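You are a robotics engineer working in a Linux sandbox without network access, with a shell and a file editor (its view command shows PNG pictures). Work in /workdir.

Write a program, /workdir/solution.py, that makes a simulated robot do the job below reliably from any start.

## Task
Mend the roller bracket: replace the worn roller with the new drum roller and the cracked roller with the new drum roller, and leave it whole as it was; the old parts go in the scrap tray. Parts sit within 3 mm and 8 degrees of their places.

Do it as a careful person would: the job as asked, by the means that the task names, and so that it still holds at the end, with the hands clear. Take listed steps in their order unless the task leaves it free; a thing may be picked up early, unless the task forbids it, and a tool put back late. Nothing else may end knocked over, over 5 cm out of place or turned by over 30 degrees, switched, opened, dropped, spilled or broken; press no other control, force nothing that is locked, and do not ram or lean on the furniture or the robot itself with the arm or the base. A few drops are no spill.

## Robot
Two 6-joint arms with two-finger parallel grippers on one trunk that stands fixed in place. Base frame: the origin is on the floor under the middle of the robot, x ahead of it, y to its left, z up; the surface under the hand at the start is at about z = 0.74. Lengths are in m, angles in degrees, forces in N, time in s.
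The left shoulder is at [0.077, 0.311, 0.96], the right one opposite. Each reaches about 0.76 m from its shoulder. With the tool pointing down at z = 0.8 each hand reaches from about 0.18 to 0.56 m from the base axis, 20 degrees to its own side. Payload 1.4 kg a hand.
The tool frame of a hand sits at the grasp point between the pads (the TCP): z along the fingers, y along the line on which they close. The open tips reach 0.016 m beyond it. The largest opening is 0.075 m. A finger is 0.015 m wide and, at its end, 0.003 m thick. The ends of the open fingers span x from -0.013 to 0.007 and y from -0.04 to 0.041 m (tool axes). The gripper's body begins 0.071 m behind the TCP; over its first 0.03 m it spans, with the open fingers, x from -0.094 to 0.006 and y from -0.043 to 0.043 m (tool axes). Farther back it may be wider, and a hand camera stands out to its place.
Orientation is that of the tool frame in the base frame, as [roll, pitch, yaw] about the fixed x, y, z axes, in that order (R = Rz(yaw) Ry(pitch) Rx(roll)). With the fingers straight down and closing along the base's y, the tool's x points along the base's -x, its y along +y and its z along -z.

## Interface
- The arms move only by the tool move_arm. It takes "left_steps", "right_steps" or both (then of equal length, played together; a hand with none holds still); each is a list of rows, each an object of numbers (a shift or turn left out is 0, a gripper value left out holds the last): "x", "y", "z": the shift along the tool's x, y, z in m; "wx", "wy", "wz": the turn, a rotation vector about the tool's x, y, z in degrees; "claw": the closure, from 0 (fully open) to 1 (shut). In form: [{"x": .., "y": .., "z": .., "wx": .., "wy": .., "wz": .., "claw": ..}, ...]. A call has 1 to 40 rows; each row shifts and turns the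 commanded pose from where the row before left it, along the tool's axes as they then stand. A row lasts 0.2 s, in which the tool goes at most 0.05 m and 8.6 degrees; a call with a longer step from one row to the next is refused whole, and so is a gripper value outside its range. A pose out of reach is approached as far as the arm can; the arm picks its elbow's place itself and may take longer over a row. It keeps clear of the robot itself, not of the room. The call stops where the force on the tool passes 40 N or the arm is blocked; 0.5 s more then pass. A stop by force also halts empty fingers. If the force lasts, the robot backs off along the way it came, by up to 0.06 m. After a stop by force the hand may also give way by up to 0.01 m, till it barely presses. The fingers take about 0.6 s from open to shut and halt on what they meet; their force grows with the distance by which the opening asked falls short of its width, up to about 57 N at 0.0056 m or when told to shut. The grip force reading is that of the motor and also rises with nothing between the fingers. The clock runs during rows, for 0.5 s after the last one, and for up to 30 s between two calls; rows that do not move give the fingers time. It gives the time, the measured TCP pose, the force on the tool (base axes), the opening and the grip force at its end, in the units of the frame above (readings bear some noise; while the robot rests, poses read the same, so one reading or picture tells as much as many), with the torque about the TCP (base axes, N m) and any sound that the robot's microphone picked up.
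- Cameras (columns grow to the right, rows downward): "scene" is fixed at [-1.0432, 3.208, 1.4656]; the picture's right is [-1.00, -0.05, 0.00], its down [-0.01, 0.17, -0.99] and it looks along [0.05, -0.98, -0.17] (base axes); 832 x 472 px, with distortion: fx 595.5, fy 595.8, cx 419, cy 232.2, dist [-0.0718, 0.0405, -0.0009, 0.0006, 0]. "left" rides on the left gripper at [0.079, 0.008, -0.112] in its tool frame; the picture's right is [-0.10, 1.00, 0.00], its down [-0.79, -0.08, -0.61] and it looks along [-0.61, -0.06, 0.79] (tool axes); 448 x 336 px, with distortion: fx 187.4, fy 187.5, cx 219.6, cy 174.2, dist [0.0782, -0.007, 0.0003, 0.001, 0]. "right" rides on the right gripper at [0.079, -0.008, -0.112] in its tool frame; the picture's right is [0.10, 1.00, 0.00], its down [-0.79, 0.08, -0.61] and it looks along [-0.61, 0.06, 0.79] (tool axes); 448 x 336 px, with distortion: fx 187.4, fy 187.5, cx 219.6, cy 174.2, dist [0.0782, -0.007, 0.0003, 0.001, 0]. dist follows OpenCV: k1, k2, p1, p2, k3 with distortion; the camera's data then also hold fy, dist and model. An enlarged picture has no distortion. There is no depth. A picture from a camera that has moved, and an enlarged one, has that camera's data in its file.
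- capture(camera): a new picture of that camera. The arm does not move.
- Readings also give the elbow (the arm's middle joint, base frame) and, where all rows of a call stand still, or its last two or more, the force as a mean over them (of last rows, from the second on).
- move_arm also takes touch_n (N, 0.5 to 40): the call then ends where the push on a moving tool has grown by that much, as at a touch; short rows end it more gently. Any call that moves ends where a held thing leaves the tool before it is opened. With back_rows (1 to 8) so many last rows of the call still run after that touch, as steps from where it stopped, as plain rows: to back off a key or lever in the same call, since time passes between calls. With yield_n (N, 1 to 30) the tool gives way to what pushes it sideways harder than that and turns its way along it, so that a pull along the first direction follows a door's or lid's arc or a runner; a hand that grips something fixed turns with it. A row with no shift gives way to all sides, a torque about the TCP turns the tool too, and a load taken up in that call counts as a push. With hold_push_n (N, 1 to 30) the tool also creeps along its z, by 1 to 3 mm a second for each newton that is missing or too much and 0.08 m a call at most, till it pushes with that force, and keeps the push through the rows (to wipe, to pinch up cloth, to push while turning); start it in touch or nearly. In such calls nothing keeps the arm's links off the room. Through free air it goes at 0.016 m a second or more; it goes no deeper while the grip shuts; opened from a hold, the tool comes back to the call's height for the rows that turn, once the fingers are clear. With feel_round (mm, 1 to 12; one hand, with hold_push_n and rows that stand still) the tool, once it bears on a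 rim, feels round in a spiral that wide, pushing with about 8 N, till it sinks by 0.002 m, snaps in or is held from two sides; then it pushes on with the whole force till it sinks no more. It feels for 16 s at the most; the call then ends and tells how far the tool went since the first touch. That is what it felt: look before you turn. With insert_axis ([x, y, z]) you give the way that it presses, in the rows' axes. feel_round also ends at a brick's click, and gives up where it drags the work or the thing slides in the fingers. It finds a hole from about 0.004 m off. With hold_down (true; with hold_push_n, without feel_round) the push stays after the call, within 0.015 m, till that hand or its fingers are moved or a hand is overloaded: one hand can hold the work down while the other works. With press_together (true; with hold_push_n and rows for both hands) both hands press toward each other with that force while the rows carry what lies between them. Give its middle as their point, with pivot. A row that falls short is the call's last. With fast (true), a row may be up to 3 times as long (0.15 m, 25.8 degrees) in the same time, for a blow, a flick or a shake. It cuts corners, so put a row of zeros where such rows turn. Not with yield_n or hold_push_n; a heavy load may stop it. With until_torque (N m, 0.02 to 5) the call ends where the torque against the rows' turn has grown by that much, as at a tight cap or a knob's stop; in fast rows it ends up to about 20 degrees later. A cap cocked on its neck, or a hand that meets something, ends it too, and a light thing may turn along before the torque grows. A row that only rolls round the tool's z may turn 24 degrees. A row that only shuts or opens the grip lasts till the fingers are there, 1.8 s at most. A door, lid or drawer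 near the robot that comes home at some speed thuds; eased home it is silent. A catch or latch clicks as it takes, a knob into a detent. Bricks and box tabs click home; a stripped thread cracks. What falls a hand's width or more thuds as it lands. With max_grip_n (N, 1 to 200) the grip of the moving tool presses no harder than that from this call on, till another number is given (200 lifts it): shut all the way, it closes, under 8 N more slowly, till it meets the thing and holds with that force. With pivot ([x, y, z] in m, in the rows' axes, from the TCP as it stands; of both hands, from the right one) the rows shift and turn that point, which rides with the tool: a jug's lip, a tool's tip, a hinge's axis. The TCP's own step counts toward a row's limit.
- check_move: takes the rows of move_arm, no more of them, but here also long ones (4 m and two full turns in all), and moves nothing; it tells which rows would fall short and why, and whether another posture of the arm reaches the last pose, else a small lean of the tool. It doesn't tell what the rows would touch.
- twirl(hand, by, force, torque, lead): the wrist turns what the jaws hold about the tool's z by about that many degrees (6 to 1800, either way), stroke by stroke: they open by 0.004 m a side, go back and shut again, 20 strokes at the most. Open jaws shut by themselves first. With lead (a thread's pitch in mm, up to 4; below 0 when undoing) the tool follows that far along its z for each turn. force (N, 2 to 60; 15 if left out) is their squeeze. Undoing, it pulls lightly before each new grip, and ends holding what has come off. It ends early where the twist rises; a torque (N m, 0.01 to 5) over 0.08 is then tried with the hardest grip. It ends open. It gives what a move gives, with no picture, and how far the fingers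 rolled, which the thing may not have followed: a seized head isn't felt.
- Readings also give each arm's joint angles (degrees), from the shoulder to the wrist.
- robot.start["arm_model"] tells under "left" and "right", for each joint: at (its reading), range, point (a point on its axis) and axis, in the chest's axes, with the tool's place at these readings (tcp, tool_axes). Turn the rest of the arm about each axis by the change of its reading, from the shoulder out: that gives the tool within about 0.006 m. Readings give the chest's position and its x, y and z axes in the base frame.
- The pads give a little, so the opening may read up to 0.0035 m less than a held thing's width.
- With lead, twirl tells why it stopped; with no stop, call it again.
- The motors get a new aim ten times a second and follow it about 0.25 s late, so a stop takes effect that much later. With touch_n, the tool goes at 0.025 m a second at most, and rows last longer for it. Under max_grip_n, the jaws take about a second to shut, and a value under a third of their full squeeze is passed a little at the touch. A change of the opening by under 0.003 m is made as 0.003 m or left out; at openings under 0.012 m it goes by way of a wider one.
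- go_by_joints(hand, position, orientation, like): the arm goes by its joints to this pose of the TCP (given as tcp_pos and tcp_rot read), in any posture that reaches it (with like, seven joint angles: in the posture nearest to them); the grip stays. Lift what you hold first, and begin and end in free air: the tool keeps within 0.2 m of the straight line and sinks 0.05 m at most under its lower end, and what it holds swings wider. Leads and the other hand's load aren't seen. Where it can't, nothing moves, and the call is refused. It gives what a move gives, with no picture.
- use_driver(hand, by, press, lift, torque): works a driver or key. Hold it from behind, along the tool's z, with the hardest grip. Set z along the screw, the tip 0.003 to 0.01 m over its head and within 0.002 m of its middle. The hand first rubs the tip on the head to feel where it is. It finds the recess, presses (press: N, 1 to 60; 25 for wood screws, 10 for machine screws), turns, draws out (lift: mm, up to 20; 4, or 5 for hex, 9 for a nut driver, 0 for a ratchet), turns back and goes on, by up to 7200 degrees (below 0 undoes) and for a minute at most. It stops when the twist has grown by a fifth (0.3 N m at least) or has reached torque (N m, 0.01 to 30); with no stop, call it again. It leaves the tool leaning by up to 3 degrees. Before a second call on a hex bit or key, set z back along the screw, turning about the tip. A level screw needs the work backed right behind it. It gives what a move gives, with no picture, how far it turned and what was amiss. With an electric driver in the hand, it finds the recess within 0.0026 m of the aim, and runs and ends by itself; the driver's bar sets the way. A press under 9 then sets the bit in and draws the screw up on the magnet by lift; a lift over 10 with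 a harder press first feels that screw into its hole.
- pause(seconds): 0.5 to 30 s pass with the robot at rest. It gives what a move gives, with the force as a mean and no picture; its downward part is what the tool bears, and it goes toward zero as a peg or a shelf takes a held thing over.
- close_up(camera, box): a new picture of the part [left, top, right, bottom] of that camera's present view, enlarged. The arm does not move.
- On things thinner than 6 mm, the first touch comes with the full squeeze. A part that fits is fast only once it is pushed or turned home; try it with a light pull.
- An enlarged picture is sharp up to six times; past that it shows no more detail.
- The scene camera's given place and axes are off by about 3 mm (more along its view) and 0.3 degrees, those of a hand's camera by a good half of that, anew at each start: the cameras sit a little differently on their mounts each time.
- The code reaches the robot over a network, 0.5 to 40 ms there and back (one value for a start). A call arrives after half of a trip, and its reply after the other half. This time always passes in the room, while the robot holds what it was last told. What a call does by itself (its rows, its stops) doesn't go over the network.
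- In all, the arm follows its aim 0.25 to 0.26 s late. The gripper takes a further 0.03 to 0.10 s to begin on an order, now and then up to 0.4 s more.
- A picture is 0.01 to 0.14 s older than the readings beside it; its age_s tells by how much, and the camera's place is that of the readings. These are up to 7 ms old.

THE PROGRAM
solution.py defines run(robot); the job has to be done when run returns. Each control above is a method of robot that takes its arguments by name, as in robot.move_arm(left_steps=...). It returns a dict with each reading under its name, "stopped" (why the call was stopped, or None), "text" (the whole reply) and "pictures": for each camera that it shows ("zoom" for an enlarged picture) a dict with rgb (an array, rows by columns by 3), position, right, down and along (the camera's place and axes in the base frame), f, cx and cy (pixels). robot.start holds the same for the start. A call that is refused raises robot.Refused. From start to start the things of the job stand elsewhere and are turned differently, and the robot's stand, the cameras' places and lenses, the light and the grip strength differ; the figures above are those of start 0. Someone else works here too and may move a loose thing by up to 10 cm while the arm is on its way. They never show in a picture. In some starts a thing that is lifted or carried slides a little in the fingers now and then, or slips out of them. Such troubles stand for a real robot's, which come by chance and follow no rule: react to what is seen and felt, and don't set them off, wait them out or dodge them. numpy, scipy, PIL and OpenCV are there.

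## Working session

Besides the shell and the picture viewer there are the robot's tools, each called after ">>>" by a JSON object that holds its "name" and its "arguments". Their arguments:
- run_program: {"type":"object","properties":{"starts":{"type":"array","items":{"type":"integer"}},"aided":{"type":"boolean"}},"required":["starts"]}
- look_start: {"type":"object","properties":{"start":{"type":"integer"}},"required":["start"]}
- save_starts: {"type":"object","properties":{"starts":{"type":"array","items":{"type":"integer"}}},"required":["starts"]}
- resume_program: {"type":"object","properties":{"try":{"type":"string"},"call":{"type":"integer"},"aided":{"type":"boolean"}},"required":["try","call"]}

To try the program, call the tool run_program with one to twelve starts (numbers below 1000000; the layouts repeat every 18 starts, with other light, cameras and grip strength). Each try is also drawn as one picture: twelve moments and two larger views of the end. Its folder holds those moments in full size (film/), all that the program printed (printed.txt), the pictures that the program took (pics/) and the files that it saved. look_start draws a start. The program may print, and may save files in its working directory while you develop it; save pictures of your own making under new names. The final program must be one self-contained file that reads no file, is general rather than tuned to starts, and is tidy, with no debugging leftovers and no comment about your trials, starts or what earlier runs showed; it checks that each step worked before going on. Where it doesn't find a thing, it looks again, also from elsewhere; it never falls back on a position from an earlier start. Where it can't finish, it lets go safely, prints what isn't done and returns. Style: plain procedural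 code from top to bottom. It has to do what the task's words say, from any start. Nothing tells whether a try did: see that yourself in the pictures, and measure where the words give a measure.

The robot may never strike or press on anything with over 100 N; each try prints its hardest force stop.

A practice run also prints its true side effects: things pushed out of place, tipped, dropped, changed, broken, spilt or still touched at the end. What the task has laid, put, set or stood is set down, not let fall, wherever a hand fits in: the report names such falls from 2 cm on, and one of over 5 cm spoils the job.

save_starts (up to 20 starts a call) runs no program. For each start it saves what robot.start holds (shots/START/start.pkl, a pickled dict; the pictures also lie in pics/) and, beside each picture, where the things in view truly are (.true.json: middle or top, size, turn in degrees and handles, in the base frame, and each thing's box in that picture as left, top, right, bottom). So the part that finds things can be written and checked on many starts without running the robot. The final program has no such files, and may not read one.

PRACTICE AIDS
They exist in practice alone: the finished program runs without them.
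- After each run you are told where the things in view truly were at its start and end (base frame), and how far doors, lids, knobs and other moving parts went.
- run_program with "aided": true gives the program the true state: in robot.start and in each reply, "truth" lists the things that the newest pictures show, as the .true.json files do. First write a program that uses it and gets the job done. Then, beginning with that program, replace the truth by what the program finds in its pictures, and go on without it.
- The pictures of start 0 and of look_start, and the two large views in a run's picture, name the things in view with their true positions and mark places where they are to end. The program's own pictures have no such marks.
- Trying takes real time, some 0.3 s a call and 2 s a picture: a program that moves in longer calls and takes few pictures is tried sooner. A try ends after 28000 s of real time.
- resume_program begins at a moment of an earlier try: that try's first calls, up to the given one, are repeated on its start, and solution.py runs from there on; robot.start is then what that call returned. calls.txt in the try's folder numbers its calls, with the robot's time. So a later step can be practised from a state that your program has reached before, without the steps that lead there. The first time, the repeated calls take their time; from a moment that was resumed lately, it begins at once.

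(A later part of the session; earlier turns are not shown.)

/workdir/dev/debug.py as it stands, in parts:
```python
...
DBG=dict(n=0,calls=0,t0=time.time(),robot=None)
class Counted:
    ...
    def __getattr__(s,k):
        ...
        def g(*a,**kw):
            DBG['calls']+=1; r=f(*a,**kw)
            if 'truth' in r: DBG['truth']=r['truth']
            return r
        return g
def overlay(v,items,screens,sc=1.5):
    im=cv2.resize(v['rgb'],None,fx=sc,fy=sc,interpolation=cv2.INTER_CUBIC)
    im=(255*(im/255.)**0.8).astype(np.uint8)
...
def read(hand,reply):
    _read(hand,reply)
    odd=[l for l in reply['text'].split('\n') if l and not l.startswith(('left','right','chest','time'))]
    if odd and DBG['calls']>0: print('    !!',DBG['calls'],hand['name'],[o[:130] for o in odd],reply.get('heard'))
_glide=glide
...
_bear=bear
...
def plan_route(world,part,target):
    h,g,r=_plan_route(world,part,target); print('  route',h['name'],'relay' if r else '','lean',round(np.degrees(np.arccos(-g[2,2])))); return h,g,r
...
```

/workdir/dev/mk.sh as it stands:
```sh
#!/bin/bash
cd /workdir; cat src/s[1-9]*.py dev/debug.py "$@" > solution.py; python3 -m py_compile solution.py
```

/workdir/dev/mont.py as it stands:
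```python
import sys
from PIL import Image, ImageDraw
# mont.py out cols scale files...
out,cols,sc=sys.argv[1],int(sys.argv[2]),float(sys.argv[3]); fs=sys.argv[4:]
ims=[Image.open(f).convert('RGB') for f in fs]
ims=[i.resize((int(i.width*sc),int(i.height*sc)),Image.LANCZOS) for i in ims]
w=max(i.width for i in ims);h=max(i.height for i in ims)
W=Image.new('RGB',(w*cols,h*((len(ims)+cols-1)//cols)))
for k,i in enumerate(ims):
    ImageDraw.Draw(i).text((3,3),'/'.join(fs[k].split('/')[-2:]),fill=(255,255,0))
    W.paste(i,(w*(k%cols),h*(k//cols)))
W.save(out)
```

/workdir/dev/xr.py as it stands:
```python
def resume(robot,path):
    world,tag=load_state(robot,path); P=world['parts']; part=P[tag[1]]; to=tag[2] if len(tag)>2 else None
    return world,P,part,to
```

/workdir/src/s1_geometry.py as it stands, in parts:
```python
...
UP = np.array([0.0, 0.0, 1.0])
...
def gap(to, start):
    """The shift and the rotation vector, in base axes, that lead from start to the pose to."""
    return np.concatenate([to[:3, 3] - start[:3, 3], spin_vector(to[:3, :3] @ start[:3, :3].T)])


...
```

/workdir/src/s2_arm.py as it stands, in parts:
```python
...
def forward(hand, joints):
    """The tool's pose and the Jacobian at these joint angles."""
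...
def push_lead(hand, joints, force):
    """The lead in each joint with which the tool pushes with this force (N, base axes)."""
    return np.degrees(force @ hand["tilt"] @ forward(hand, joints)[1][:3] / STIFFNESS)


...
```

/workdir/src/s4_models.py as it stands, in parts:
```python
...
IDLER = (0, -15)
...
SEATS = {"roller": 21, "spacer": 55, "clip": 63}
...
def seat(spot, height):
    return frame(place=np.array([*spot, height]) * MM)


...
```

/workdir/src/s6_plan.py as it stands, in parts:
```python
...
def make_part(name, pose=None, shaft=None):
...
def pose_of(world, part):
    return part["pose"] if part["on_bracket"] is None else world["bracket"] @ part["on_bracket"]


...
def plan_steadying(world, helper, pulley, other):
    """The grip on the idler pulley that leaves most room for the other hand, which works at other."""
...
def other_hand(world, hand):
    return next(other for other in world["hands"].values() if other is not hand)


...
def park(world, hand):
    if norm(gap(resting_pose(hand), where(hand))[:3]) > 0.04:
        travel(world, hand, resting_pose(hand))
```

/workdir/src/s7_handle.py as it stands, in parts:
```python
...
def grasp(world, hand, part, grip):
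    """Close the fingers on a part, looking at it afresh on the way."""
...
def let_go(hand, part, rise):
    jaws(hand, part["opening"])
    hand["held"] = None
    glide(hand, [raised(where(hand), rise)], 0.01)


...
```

```bash
cd /workdir; grep -E '!! (245|256|259|260|261|297|335|374) ' runs/025_start40/printed.txt | cut -c1-400; grep -E '^(296|297|334|335|373|374|244|245|246|410) ' runs/025_start40/calls.txt; grep -h '!!' runs/025_*/printed.txt | sed -E 's/[0-9.]+/N/g' | sort | uniq -c | sort -rn | head -12 | cut -c1-260
```

```text
    !! 260 right ['stops so far: 1', 'stopped in row 3 (right hand): the arm was blocked; the commanded pose is now the measured one'] None
    !! 261 left ['stops so far: 1'] None
    !! 297 right ['stops so far: 2', 'stopped in row 3 (right hand): the arm was blocked; the commanded pose is now the measured one'] None
    !! 335 right ['stops so far: 3', 'stopped in row 3 (right hand): the arm was blocked; the commanded pose is now the measured one'] None
    !! 374 right ['stops so far: 4', 'stopped in row 3 (right hand): the arm was blocked; the commanded pose is now the measured one'] None
244 335.8 s move_arm
245 338.4 s move_arm
246 340.1 s move_arm
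296 424.6 s move_arm
297 426.2 s move_arm
334 492.9 s move_arm
335 494.5 s move_arm
373 562.0 s move_arm
374 563.6 s move_arm
410 628.3 s move_arm
    175     !! N right ['stops so far: N'] None
    157     !! N left ['stops so far: N'] None
      4     !! N right ['stops so far: N', 'stopped in row N (right hand): the arm was blocked; the commanded pose is now the measured one'] None
      3     !! N left ['heard: snap'] snap
      3     !! N left ['heard: pop'] pop
      2     !! N right ['heard: snap'] snap
      2     !! N right ['heard: pop'] pop
      2     !! N right ['heard: pop', 'stops so far: N'] pop
      1     !! N right ['heard: thud, thud', 'stops so far: N'] thud, thud
      1     !! N right ['heard: snap', 'stops so far: N'] snap
      1     !! N left ['stops so far: N', 'stopped in row N (left hand): the arm was blocked; the commanded pose is now the measured one'] None
```

```bash
cd /workdir; cat > dev/x10.py <<'E'
def run(robot):
    world,P,part,to=resume(robot,'/workdir/runs/025_start40/state022.pkl')
    hand,grip,_=plan_route(world,part,None)
    h=other_hand(world,hand); pulley=make_part('idler pulley'); pulley['on_bracket']=seat(IDLER,SEATS['roller'])
    grasp(world,h,pulley,plan_steadying(world,h,pulley,pose_of(world,part)@grip))
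    J=h['joints']
    def B(tag,forces,rest=1):
        t=h['reply']['time']; p=h['pose']; a=h['aim']
        try: _bear(h,J,forces,rest); s=''
        except Trouble as e: s='BLOCKED '+str(e)[26:60]
        aim=forward(h,J+h['sag']+push_lead(h,J,UP*forces[-1]))[0]; lag=gap(aim,h['pose'])
        print('T',tag,np.round(forces[-1]),'dt',round(h['reply']['time']-t,1),'lag',round(norm(lag[:3])*1000),round(np.degrees(norm(lag[3:]))),'cmd',round(norm(gap(aim,a)[:3])*1000),'moved',round(norm(gap(h['pose'],p)[:3])*1000,1),'F',h['reply'][h['name']+'_wrist_force'],s)
        return bool(s)
    def back(f):
        B('back',np.linspace(f,0,6))
    for f in range(12,37,3):
        if B('steps',[-f+1.5,-f]): f=0; break
    back(-f)
    b=B('ramp',np.linspace(0,-32,9)[1:],2)
    if not b: b=B('still',[-32],2)
    if not b: b=B('more',[-33,-34],1)
    back(0 if b else -32)
    b=B('ramp',np.linspace(0,-15,5)[1:],1)
    for k in range(2):
        if not b: b=B('pulse',[-21,-27,-33,-33,-33,-33,-33,-33,-33,-33,-33,-33,-27,-21,-15],1)
    if not b: b=B('big',[-21,-27,-33],1)
    if not b: b=B('dip',[-27,-21,-27,-33,-35],1)
    back(0 if b else -35)
    b=B('ramp long',np.linspace(0,-34,9)[1:],12)
    back(0 if b else -34)
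    print((' '*99+'\n')*20)
E
dev/mk.sh dev/xr.py dev/x10.py
```

```text
(no output)
```

>>> {"name": "resume_program", "arguments": {"try": "025_start40", "call": 22, "aided": true}}

```text
start 40: the program ran to its end; ended at 84 s after 34 calls; force stops 0; side effects: dr wheel m is still touched; picture: runs/026_start40/film.png
truly, at the start (base frame, m): roller bracket middle [0.474, 0.112, 0.777], turned -39.0 degrees; drum roller middle [0.558, 0.358, 0.761], turned -86.0 degrees; brass spacer middle [0.387, 0.203, 0.798], turned -39.0 degrees; idler pulley middle [0.464, 0.1, 0.778], turned -39.0 degrees; brass spacer middle [0.464, 0.1, 0.798], turned -39.0 degrees; drum roller middle [0.652, 0.364, 0.761], turned -86.0 degrees; brass spacer middle [0.58, 0.044, 0.798], turned -39.0 degrees; roller clip middle [0.389, 0.205, 0.807], turned -39.0 degrees; roller clip middle [0.466, 0.103, 0.807], turned -39.0 degrees; roller clip middle [0.582, 0.046, 0.807], turned -39.0 degrees; worn roller middle [0.387, 0.203, 0.778], turned -39.0 degrees; cracked roller middle [0.58, 0.044, 0.778], turned -39.0 degrees; scrap top [0.592, -0.25, 0.744], turned -94.0 degrees; scrap tray middle [0.592, -0.25, 0.755], turned -94.0 degrees; cone tray middle [0.485, -0.165, 0.581], turned -90.0 degrees; spares tray middle [0.605, 0.361, 0.746], turned -86.0 degrees
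truly, at the end (base frame, m): roller bracket middle [0.474, 0.112, 0.777], turned -39.0 degrees; thrust washer middle [0.387, 0.202, 0.759], turned -39.0 degrees; drum roller middle [0.558, 0.358, 0.761], turned -86.0 degrees; brass spacer middle [0.387, 0.202, 0.798], turned -39.0 degrees; idler pulley middle [0.464, 0.1, 0.779], turned -39.0 degrees; brass spacer middle [0.464, 0.1, 0.799], turned -39.0 degrees; thrust washer middle [0.58, 0.044, 0.759], turned -39.0 degrees; drum roller middle [0.652, 0.364, 0.761], turned -86.0 degrees; brass spacer middle [0.58, 0.044, 0.798], turned -39.0 degrees; roller clip middle [0.389, 0.205, 0.807], turned -39.0 degrees; roller clip middle [0.466, 0.102, 0.807], turned -39.0 degrees; roller clip middle [0.582, 0.046, 0.807], turned -39.0 degrees; worn roller middle [0.387, 0.202, 0.778], turned -39.0 degrees; cracked roller middle [0.58, 0.044, 0.778], turned -39.0 degrees; scrap top [0.592, -0.25, 0.744], turned -94.0 degrees; guest tray middle [0.505, 0.07, 0.59], turned -90.0 degrees
(stopped in row 6 (right hand): th
    !! 54 right ['stops so far: 3'] None
T back 0.0 dt 2.0 lag 6 0 cmd 8 moved 3.6 F [-3.2, -3.6, 0.2] 
    !! 55 right ['stops so far: 4', 'stopped in row 20 (right hand): the arm was blocked; the commanded pose is now the measured one'] None
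T ramp long -34.0 dt 5.0 lag 231 41 cmd 238 moved 2.3 F [0.7, 0.4, 1.6] BLOCKED (stopped in row 20 (right hand): t
    !! 56 right ['stops so far: 4'] None
T back 0.0 dt 1.9 lag 5 0 cmd 7 moved 2.2 F [-5.8, -4.6, -0.3]
```

```bash
cd /workdir; grep -E '^T' runs/026_start40/printed.txt | cut -c1-200
```

```text
T steps -12 dt 1.3 lag 81 13 cmd 89 moved 4.3 F [2.8, 2.2, 11.9] 
T steps -15 dt 1.1 lag 101 17 cmd 22 moved 1.7 F [2.6, 3.0, 12.9] 
T steps -18 dt 1.1 lag 121 20 cmd 21 moved 1.1 F [0.5, 0.2, 15.1] 
T steps -21 dt 1.1 lag 141 23 cmd 21 moved 1.8 F [-0.5, 1.4, 17.5] 
T steps -24 dt 1.2 lag 158 27 cmd 21 moved 2.9 F [-2.2, -2.0, 21.3] 
T steps -27 dt 1.1 lag 174 30 cmd 20 moved 4.4 F [-2.8, -0.7, 22.7] 
T steps -30 dt 1.1 lag 191 33 cmd 20 moved 2.8 F [0.0, 1.3, 25.1] 
T steps -33 dt 1.1 lag 210 36 cmd 20 moved 0.9 F [1.3, 2.7, 27.7] 
T steps -36 dt 1.6 lag 244 43 cmd 19 moved 16.7 F [-1.1, -0.9, 2.4] BLOCKED (stopped in row 3 (right hand): th
T back 0.0 dt 1.9 lag 6 0 cmd 7 moved 1.3 F [-2.7, -2.3, 1.9] 
T ramp -32.0 dt 2.5 lag 203 36 cmd 225 moved 18.7 F [3.7, 4.8, 29.5] 
T still -32 dt 1.1 lag 203 36 cmd 0 moved 0.0 F [4.2, 4.7, 29.1] 
T more -34 dt 1.7 lag 231 41 cmd 13 moved 16.8 F [0.7, 0.6, 0.4] BLOCKED (stopped in row 3 (right hand): th
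T back 0.0 dt 1.9 lag 5 0 cmd 7 moved 2.5 F [-5.7, -6.2, -1.0] 
T ramp -15.0 dt 1.5 lag 100 17 cmd 111 moved 6.7 F [-4.2, -2.3, 15.6] 
T pulse -15 dt 3.7 lag 100 17 cmd 0 moved 0.2 F [-2.5, -2.6, 15.0] 
T pulse -15 dt 3.7 lag 100 16 cmd 0 moved 0.2 F [-3.2, -2.2, 15.5] 
T big -33 dt 1.3 lag 209 36 cmd 123 moved 13.0 F [1.7, 5.0, 29.5] 
T dip -35 dt 2.2 lag 236 41 cmd 13 moved 16.0 F [0.4, 0.0, -0.2] BLOCKED (stopped in row 6 (right hand): th
T back 0.0 dt 2.0 lag 6 0 cmd 8 moved 3.6 F [-3.2, -3.6, 0.2] 
T ramp long -34.0 dt 5.0 lag 231 41 cmd 238 moved 2.3 F [0.7, 0.4, 1.6] BLOCKED (stopped in row 20 (right hand): t
T back 0.0 dt 1.9 lag 5 0 cmd 7 moved 2.2 F [-5.8, -4.6, -0.3] 
```

```bash
cd /workdir; for n in 260 297 335 374 410; do awk -v n=$n '$1>=n-1 && $1<=n+4 {printf "%s:%s ",$1,$2} END{print ""}' runs/025_start40/calls.txt; done; grep -v 'stops so far: [0-9]*.\] None' runs/025_start40/printed.txt | grep -A9 '!! 260' | cut -c1-200; grep -A5 ' 410 r bear' runs/025_start40/printed.txt | cut -c1-200;  grep -B1 -A6 ' 55 l bear' runs/025_start43/printed.txt | cut -c1-200
```

```text
259:358.2 260:359.8 261:361.0 262:362.7 263:363.4 264:368.0 
296:424.6 297:426.2 298:427.3 299:429.0 300:429.7 301:434.3 
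334:492.9 335:494.5 336:495.6 337:497.3 338:498.0 339:502.6 
373:562.0 374:563.6 375:564.7 376:566.0 377:566.7 378:571.2 
409:627.2 410:628.3 411:630.0 412:632.1 413:633.9 414:636.2 
    !! 260 right ['stops so far: 1', 'stopped in row 3 (right hand): the arm was blocked; the commanded pose is now the measured one'] None
  261 l bear 0 d=[ 1.6 -0.1  3.6] L=[ 4.4 -0.8 -5.1] R=[-3.  -1.3 -0.2] w=48.4
  262 l jaws 68 -> 68.2 moved=[ 30.8 -16.8  42.3]
  263 l glide [498.9  70.3 893.6] e=[  0.1   0.  -69.9] r=0.0 F=[ 4.7 -2.3 -1.6]
  264 l glide [280. 470. 970.] e=[-3.2 -0.2 -9.1] r=1.1 F=[-2.2 -4.6 -3.6]
Trying again: the right arm was stopped (stopped in row 3 (right hand): the arm was blocked; the commanded pose is now the measured one).
# recover clip call 264 real 813 cpu 30
  265 l jaws 68 -> 68.2 moved=[ 0.  -1.4  0.5]
  267 r jaws 46 -> 45.5 moved=[ 0.2 -0.8 -0.3]
  268 r glide [581.7  39.9 845.2] e=[2.6 1.5 4.5] r=0.7 F=[ 0.5 -0.8 -3.1]
  410 r bear 17 d=[ 48.4  35.4 137.6] L=[ 2.  -1.  22.7] R=[-0.4 -1.3  0.9] w=25.5
    !! 411 right ['stops so far: 4'] None
  411 r glide [580.2  40.3 942.2] e=[-4.1 -6.4  6.7] r=2.4 F=[-0.5 -0.8  1.1]
    !! 412 left ['stops so far: 4'] None
  412 l bear 0 d=[-0.6 -1.2 -0.3] L=[-1.9  1.1  3.8] R=[0.8 0.8 1.2] w=47.7
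    !! 413 left ['stops so far: 4'] None
  54 l bear 29 d=[3.5 2.3 7. ] L=[ -4.    0.3 -20.9] R=[-1.3  0.1 29.7] w=25.5
  55 l bear 32 d=[3.8 2.1 7.7] L=[ -2.4   0.2 -20.8] R=[-0.4  0.5 28. ] w=25.5
    !! 56 left ['stops so far: 1', 'stopped in row 3 (left hand): the arm was blocked; the commanded pose is now the measured one'] None
    !! 57 right ['heard: pop', 'stops so far: 1'] pop
  57 r bear 0 d=[ 46.2  32.3 182.2] L=[ 0.8 -0.1 -2.2] R=[ 0.3  0.3 -0.6] w=48.6
    !! 58 right ['heard: thud, thud', 'stops so far: 1'] thud, thud
  58 r jaws 68 -> 67.6 moved=[-36.7 -31.9 177.7]
    !! 59 right ['stops so far: 1'] None
```

```bash
cd /workdir/dev; python3 - <<'E'
s=open('debug.py').read()
s=s.replace("""not l.startswith(('left','right','chest','time'))]""","""not l.startswith(('left_','right_','chest','time','stops so far'))]""")
s=s.replace("[o[:130] for o in odd]","[o[:220] for o in odd]")
s=s.replace("""            DBG['calls']+=1; r=f(*a,**kw)
""","""            DBG['calls']+=1; r=f(*a,**kw)
            if k=='move_arm' and 't' in DBG:
                n=len(kw.get('left_steps') or kw['right_steps'])
                if r['time']-DBG['t']<n*0.2+0.4: print('    !! SHORT CALL',DBG['calls'],n,round(r['time']-DBG['t'],2),r['stopped'],[x for x in r if not x.startswith(('left_','right_','chest'))])
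            if 'time' in r: DBG['t']=r['time']
""")
open('debug.py','w').write(s)
E
cat > x11.py <<'E'
def run(robot):
    world,P,part,to=resume(robot,'/workdir/runs/025_start40/state235.pkl')
    hand,grip,_=plan_route(world,part,None)
    park(world,other_hand(world,hand))
    h=other_hand(world,hand); pulley=make_part('idler pulley'); pulley['on_bracket']=seat(IDLER,SEATS['roller'])
    grasp(world,h,pulley,plan_steadying(world,h,pulley,pose_of(world,part)@grip))
    grasp(world,hand,part,grip)
    let_go(h,pulley,0.07)
    print(h['reply']['text'])
    print((' '*99+'\n')*20)
E
./mk.sh dev/xr.py dev/x11.py
```

```text
(no output)
```

>>> {"name": "resume_program", "arguments": {"try": "025_start40", "call": 235, "aided": true}}

```text
start 40: the program ran to its end; ended at 359 s after 25 calls; force stops 0; side effects: dr clip r is still touched; picture: runs/027_start40/film.png
truly, at the start (base frame, m): roller bracket middle [0.474, 0.112, 0.777], turned -39.0 degrees; drum roller middle [0.558, 0.358, 0.761], turned -86.0 degrees; brass spacer middle [0.387, 0.203, 0.798], turned -39.0 degrees; idler pulley middle [0.464, 0.1, 0.778], turned -39.0 degrees; brass spacer middle [0.464, 0.1, 0.798], turned -39.0 degrees; drum roller middle [0.652, 0.364, 0.761], turned -86.0 degrees; brass spacer middle [0.58, 0.044, 0.798], turned -39.0 degrees; roller clip middle [0.389, 0.205, 0.807], turned -39.0 degrees; roller clip middle [0.466, 0.103, 0.807], turned -39.0 degrees; roller clip middle [0.582, 0.046, 0.807], turned -39.0 degrees; worn roller middle [0.387, 0.203, 0.778], turned -39.0 degrees; cracked roller middle [0.58, 0.044, 0.778], turned -39.0 degrees; scrap top [0.592, -0.25, 0.744], turned -94.0 degrees; scrap tray middle [0.592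, -0.25, 0.755], turned -94.0 degrees; cone tray middle [0.485, -0.165, 0.581], turned -90.0 degrees; spares tray middle [0.605, 0.361, 0.746], turned -86.0 degrees
truly, at the end (base frame, m): roller bracket middle [0.473, 0.111, 0.777], turned -39.0 degrees; drum roller middle [0.386, 0.201, 0.778], turned -86.0 degrees; brass spacer middle [0.386, 0.201, 0.798], turned -40.0 degrees; idler pulley middle [0.464, 0.098, 0.778], turned -39.0 degrees; brass spacer middle [0.464, 0.099, 0.798], turned -39.0 degrees; drum roller middle [0.652, 0.364, 0.761], turned -86.0 degrees; brass spacer middle [0.58, 0.043, 0.798], turned -39.0 degrees; roller clip middle [0.388, 0.203, 0.807], turned -38.0 degrees; roller clip middle [0.582, 0.046, 0.807], turned -39.0 degrees; worn roller middle [0.617, -0.256, 0.761], turned -87.0 degrees; cracked roller middle [0.58, 0.043, 0.778], turned -39.0 degrees; scrap top [0.592, -0.25, 0.744], turned -94.0 degrees; guest tray middle [0.505, 0.07, 0.59], turned -90.0 degrees; roller bracket leaflet middle [0.831, 0.063, 0.873], turned -92.0 degrees; scrap tray middle [0.592, -0.25, 0.755], turned -94.0 degrees; spares tray middle [0.605, 0.361, 0.746], turned -86.0 degrees
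 short by 0.01 m and 0.0 degrees)
right_tcp_pos: [0.5766, 0.038, 0.8196]
right_tcp_rot: [-175.3, 39.1, -153.8]
right_wrist_force: [2.0, 1.4, 0.6]
right_moment: [-0.06, 0.03, -0.06]
right_gripper_width: 0.0255
right_gripper_force: 54.5
right_joint angles: [35.5, 63.3, 0.0, 50.7, 28.0, 100.5, 7.3]
right_elbow: [0.2681, -0.1511, 1.079]
left joints allow a turn about the tool's z of: [40.0, 0.0]
chest position: [0.0001, -0.0001, 0.96]
chest axes: [[1.0, 0.0, 0.0], [0.0, 1.0, 0.0], [0.0, 0.0, 1.0]]
```

```bash
cd /workdir; grep -v '^ *$' runs/027_start40/printed.txt | tail -32 | cut -c1-330; grep -c '!!' runs/027_start40/printed.txt
```

```text
    !! 255 right ["right joints allow a turn about the tool's z of: [110.0, -30.0]"] None
    !! 256 right ["right joints allow a turn about the tool's z of: [110.0, -40.0]"] None
    !! 257 right ["right joints allow a turn about the tool's z of: [110.0, -30.0]"] None
  257 r settle 4 [-0.4 -1.5 -2.4] -> [-0.  -1.   0.6] r=[-0.1 -0.3  0.5] True
    !! 258 right ["right joints allow a turn about the tool's z of: [110.0, -30.0]"] None
  258 r jaws 0 -> 25.5 moved=[0.3 0.4 0.7]
    !! 259 left ["left joints allow a turn about the tool's z of: [120.0, -120.0]"] None
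  259 l jaws 68 -> 68.2 moved=[0.3 0.5 0.1]
    !! SHORT CALL 260 8 1.9 None ['stopped', 'text', 'time', 'left hand out of reach, approached as far as the arm can', "left joints allow a turn about the tool's z of", 'truth', 'pictures']
    !! 260 left ['left hand out of reach, approached as far as the arm can: row 7 (row 7: the arm would meet the other arm; short by 0.01 m and 0.0 degrees)', "left joints allow a turn about the tool's z of: [40.0, 0.0]"] None
  260 l glide [463.5  89.1 845.7] e=[ -0.5   1.7 -14.7] r=0.4 F=[ 0.3 -0.3 -3.8]
time: 359.3
left_tcp_pos: [0.4545, 0.0932, 0.8588]
left_tcp_rot: [-177.4, 39.0, 155.9]
left_wrist_force: [0.3, -0.3, -3.8]
left_moment: [-0.01, -0.04, 0.0]
left_gripper_width: 0.0682
left_gripper_force: 0.2
left_joint angles: [27.2, 20.9, 0.0, 114.9, 5.1, 89.4, 2.4]
left_elbow: [0.1619, 0.2481, 1.207]
left hand out of reach, approached as far as the arm can: row 7 (row 7: the arm would meet the other arm; short by 0.01 m and 0.0 degrees)
right_tcp_pos: [0.5766, 0.038, 0.8196]
right_tcp_rot: [-175.3, 39.1, -153.8]
right_wrist_force: [2.0, 1.4, 0.6]
right_moment: [-0.06, 0.03, -0.06]
right_gripper_width: 0.0255
right_gripper_force: 54.5
right_joint angles: [35.5, 63.3, 0.0, 50.7, 28.0, 100.5, 7.3]
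right_elbow: [0.2681, -0.1511, 1.079]
left joints allow a turn about the tool's z of: [40.0, 0.0]
chest position: [0.0001, -0.0001, 0.96]
chest axes: [[1.0, 0.0, 0.0], [0.0, 1.0, 0.0], [0.0, 0.0, 1.0]]
20
```

```bash
cd /workdir; python3 - <<'E'
import re,glob,numpy as np
for f in sorted(glob.glob('runs/0[12][0-9]_*/printed.txt')):
    if int(f[5:8])<12: continue
    for l in open(f):
        m=re.match(r'\s+(\d+) ([lr]) glide \[(.*?)\] e=\[(.*?)\] r=([\d.]+)',l)
        if m:
            e=np.array(m[4].split(),float)
            if np.linalg.norm(e)>16 or float(m[5])>4: print(f[5:16],l.strip()[:120])
E
echo; grep -v 'stops so far' runs/025_start41/printed.txt | grep -B14 -A16 'Trying' | cut -c1-170
```

```text
017_start37 162 l glide [539.6 248.6 843.6] e=[-16.1   7.5 -44. ] r=5.7 F=[ -2.5  -0.9 -17.5]
017_start37 165 l glide [542.8 249.7 849.9] e=[ -7.9  11.8 -33.7] r=4.5 F=[-1.5  1.2 -2.2]
017_start37 168 l glide [535.3 263.7 829.1] e=[ 5.6 -7.2 27.7] r=3.6 F=[ 2.4 -0.9  2. ]
017_start38 102 r glide [479.6 143.6 839.5] e=[ -2.5  -2.4 -16.1] r=1.5 F=[-7.5 -7.6 -2. ]
025_start40 263 l glide [498.9  70.3 893.6] e=[  0.1   0.  -69.9] r=0.0 F=[ 4.7 -2.3 -1.6]
025_start40 300 l glide [498.5  70.2 896.9] e=[  0.   -0.1 -69.9] r=0.0 F=[ 4.4 -1.7 -2.3]
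025_start40 338 l glide [493.8  73.5 881.2] e=[  0.   0. -70.] r=0.0 F=[ 2.3 -0.8 -1.4]
025_start40 377 l glide [491.1  75.  882.3] e=[ -0.1  -0.3 -70. ] r=0.0 F=[ 0.7  0.  -2.8]
025_start40 417 r glide [559.8 -64.4 769.6] e=[-12.3  -7.5 -10.3] r=3.1 F=[1.  1.1 3.2]
025_start43 59 r glide [ 512.2   37.2 1218.9] e=[-151.1 -121.6  115.7] r=35.2 F=[-0.5  1.3 -4.3]

  267 r bear 8 d=[0.7 0.2 0.7] L=[ 0.2  1.9 28.9] R=[-2.4 -1.8 -5.4] w=25.6
  268 r bear 11 d=[1.1 0.1 1.1] L=[ 1.2  1.8 27.9] R=[-1.4 -2.1 -5.8] w=25.6
  269 r bear 14 d=[1.3 0.6 1.3] L=[-1.3  3.4 30.9] R=[ -2.7  -2.9 -11.1] w=25.6
  270 r bear 17 d=[1.7 0.6 1.6] L=[ 0.6  2.4 30.1] R=[ -2.3  -1.  -11.9] w=25.6
  271 r bear 20 d=[1.8 0.7 2.3] L=[-0.5  3.2 30.6] R=[ -0.2  -3.  -13.5] w=25.6
  272 r bear 23 d=[2.1 0.7 2.6] L=[-1.1  2.3 31.9] R=[ -2.3  -2.4 -19.9] w=25.6
    !! 273 right ['heard: pop'] pop
  273 r bear 26 d=[42.6 34.2 57.8] L=[-1.6  2.3 29. ] R=[ 1.8 -0.5 -1.3] w=25.6
  274 r glide [337.3 -66.5 863.2] e=[-0.2 -0.6 -0.6] r=0.5 F=[ 1.2  0.  -3.4]
  275 l bear 0 d=[-0.6 -0.7 -0.5] L=[-1.1  0.8  2.7] R=[ 0.7  0.4 -3.7] w=48.1
  276 l jaws 68 -> 68.0 moved=[-0.1 -0.2  0.1]
  277 l glide [380.   55.5 843.5] e=[ 0.3  1.2 -4.5] r=0.5 F=[ 1.8  0.2 -5.7]
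  278 l glide [280. 470. 970.] e=[-1.3 -4.1  1.3] r=0.4 F=[-4.1 -4.4 -3.1]
    v279 held 0.23/102 d=[-0.7 -0.9  4.3] r=[ 3.4 -2.7 -3. ]
Trying again: the clip is not in the fingers as it should be.
# recover clip call 279 real 894 cpu 30
  280 l jaws 68 -> 68.0 moved=[ 0.5 -1.7  0.3]
  282 r jaws 0 -> 25.6 moved=[0.1 3.2 5.5] z=125.7
    v284 search_bracket 0.47/810 d=[0.1 1.4 1.5] r=[-0.1 -0.2 -0.5]
# advance clip aside call 284 real 901 cpu 32
  285 r glide [ 300.3 -165.3  767.5] e=[-1.4  2.  -1.5] r=1.2 F=[-0.6 -0.3  3.4]
    v286 held 0.58/103 d=[ 0.6 -0.2  1.1] r=[-0.2  0.7 -0. ]
  287 r glide [ 299.4 -165.3  743.7] e=[-2.6  0.2 -0.4] r=0.5 F=[-0.7  1.1  3.7]
  288 r glide [ 299.4 -165.3  737.3] e=[-0.9  0.1  2.2] r=0.4 F=[-3.9 -0.4  5.6]
  289 r glide [ 299.4 -165.3  733.5] e=[-0.3  1.5  5.7] r=0.6 F=[-3.9 -2.8 11. ]
  290 r jaws 0 -> 25.6 moved=[0.1 0.4 0.7] z=-1.7
  291 r jaws 46 -> 45.8 moved=[-0.2  0.3  0.1] z=0.1
  292 r glide [ 299.1 -163.   770.8] e=[ 0.3 -0.4  0.1] r=0.2 F=[ 0.1 -0.2 -4.6]
    v293 loose 0.75/135 d=[-0.3 -0.1  0. ] r=[-0.2  0.5 -0.7]
# advance spacer aside call 293 real 912 cpu 32
  route right  lean 20
```

```bash
cd /workdir; grep -v 'stops so far' runs/025_start42/printed.txt | grep -A60 'advance cracked roller tray' | cut -c1-170 | grep -A16 -B6 '    tray'; grep '    tray' runs/02[0-5]*/printed.txt
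```

```text
  331 r glide [469.4 -87.3 803.6] e=[-0.7  0.9 -5.5] r=0.6 F=[ 0.8 -0.7 -4.4]
    v332 bracket 0.82/79 d=[-1.   1.4  0.5] r=[ 0.4 -0.4  0.1]
  washer True [[4.03, 1.04, 0.26], [4.51, 0.15, -0.01]]
  333 r glide [469.4 -87.3 838.6] e=[ 0.9 -1.3 -4.4] r=0.3 F=[-0.2  1.1 -4.2]
    v334 held 0.69/183 d=[0.9 0.1 2. ] r=[-0.4 -0.2  0. ]
  335 r glide [ 440.3 -250.2  819.7] e=[ 0.8  2.  -2.8] r=0.6 F=[ 0.5 -0.8  1.9]
    tray [ 390. -260.] 9 was [ 495. -245.] 6
  337 r glide [ 335.6 -267.8  774.7] e=[-3.3  2.  -0.2] r=0.7 F=[ 0.8 -0.1  2. ]
    v338 held 0.67/182 d=[ 0.7 -0.1 -0.6] r=[-0.5 -0.1  0. ]
  339 r glide [ 335.  -267.8  752.2] e=[-0.6  1.6 -0.2] r=0.2 F=[0.3 1.3 2.5]
  340 r glide [ 335.  -267.8  746. ] e=[-1.6  0.1 -0.6] r=0.4 F=[0.1 1.  2.3]
  341 r glide [ 335.  -267.8  739.4] e=[-1.2  0.3  3.4] r=0.3 F=[-0.5  1.6 12.3]
  342 r glide [ 335.  -267.8  736.8] e=[-1.2  0.4  5.8] r=0.4 F=[-2.8  1.4 12.8]
  343 r jaws 0 -> 56.9 moved=[0.4 0.4 0.9] z=-2.7
  344 r jaws 75 -> 75.0 moved=[0.  0.4 0. ] z=4.0
  345 r glide [ 334.1 -266.7  804.3] e=[ 0.9 -0.3 -0.6] r=0.3 F=[-0.3  0.  -3.8]
    v346 loose 0.68/213 d=[ 0.1 -0.5 -0.1] r=[-1.3  0.3  0. ]
# advance new roller 1 call 346 real 1049 cpu 37
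  route left  lean 25
  347 r glide [ 280. -470.  970.] e=[ 2.4 -0.8  0.7] r=0.6 F=[-4.   4.2 -3. ]
  348 l jaws 75 -> 74.8 moved=[-0.4 -1.   0.2]
  349 l glide [552.6 297.9 813. ] e=[-2.3  1.2 -3.9] r=0.4 F=[-8.  -0.7  0.7]
    v350 loose 0.83/213 d=[-2.1 14.5 -3.6] r=[ 1.9 -1.3 -0. ]
runs/023_start39/printed.txt:    tray [ 535. -245.] -3 was [ 545. -250.] 3
runs/024_start39/printed.txt:    tray [ 540. -245.] -3 was [ 545. -250.] 3
runs/025_start40/printed.txt:    tray [ 585. -250.] -9 was [ 590. -255.] -3
runs/025_start40/printed.txt:    tray [ 575. -255.] -9 was [ 585. -250.] -9
runs/025_start41/printed.txt:    tray [ 510. -290.] 0 was [ 515. -290.] 3
runs/025_start41/printed.txt:    tray [ 515. -290.] 3 was [ 510. -290.] 0
runs/025_start42/printed.txt:    tray [ 495. -245.] 6 was [ 490. -245.] 9
runs/025_start42/printed.txt:    tray [ 390. -260.] 9 was [ 495. -245.] 6
```

```bash
cd /workdir; ls runs/025_start42/pics | grep -E '^33[5-7]|^1[0-2][0-9]_right' ; python3 dev/mont.py /tmp/m1.png 3 1.2 runs/025_start42/pics/336_right.png $(ls runs/025_start42/pics/1[01][0-9]_right.png | head -1) runs/025_start41/v279_held.jpg
```

```text
336_zoom.json
336_zoom.pngls: cannot access 'runs/025_start42/pics/1[01][0-9]_right.png': No such file or directory
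Traceback (most recent call last):
  File "/workdir/dev/mont.py", line 5, in <module>
    ims=[Image.open(f).convert('RGB') for f in fs]
         ~~~~~~~~~~^^^
FileNotFoundError: [Errno 2] No such file or directory: 'runs/025_start42/pics/336_right.png'
```

View /tmp/m1.png

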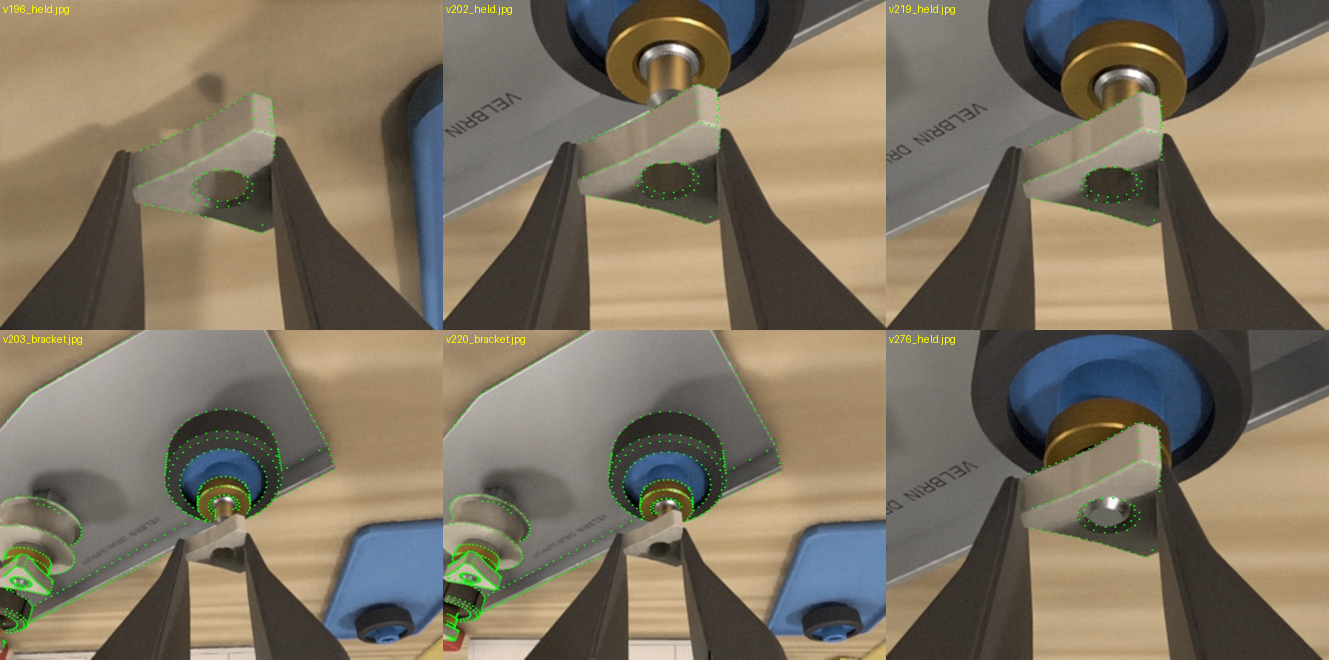

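```bash
cd /workdir; ls runs/025_start42/pics | grep -v zoom | grep png | tr '\n' ' '; grep -n -B1 '    tray' runs/025_start42/printed.txt | cut -c1-100; cat runs/025_start42/pics/336_zoom.json | head -c 600; ls runs/025_start42/pics | tail -5
```

```text
000_left.png 000_right.png 000_scene.png 006_left.png 008_left.png 010_left.png 013_left.png 017_right.png 020_right.png 022_right.png 024_right.png 133_right.png 159_left.png 212_left.png 247_left.png 378_right.png 406_left.png 447_right.png 482_right.png 100-  108 r glide [ 505.3 -243.2  821.2] e=[-1.6 -2.3 -3.8] r=1.6 F=[0.2 0.3 1.5]
101:    tray [ 495. -245.] 6 was [ 490. -245.] 9
--
337-  335 r glide [ 440.3 -250.2  819.7] e=[ 0.8  2.  -2.8] r=0.6 F=[ 0.5 -0.8  1.9]
338:    tray [ 390. -260.] 9 was [ 495. -245.] 6
{"position": [0.2599, -0.162, 0.8621], "right": [-0.6037, 0.7972, -0.0006], "down": [0.387, 0.2938, 0.874], "along": [0.6969, 0.5275, -0.486], "f": 814.4, "cx": 293.4, "cy": 376.9, "age_s": 0.1}495_zoom.png
496_zoom.json
496_zoom.png
507_zoom.json
507_zoom.png
```

```bash
cd /workdir; python3 dev/mont.py /tmp/m1.png 3 1.1 runs/025_start42/pics/133_right.png runs/025_start42/pics/378_right.png runs/025_start41/v279_held.jpg
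```

```text
(no output)
```

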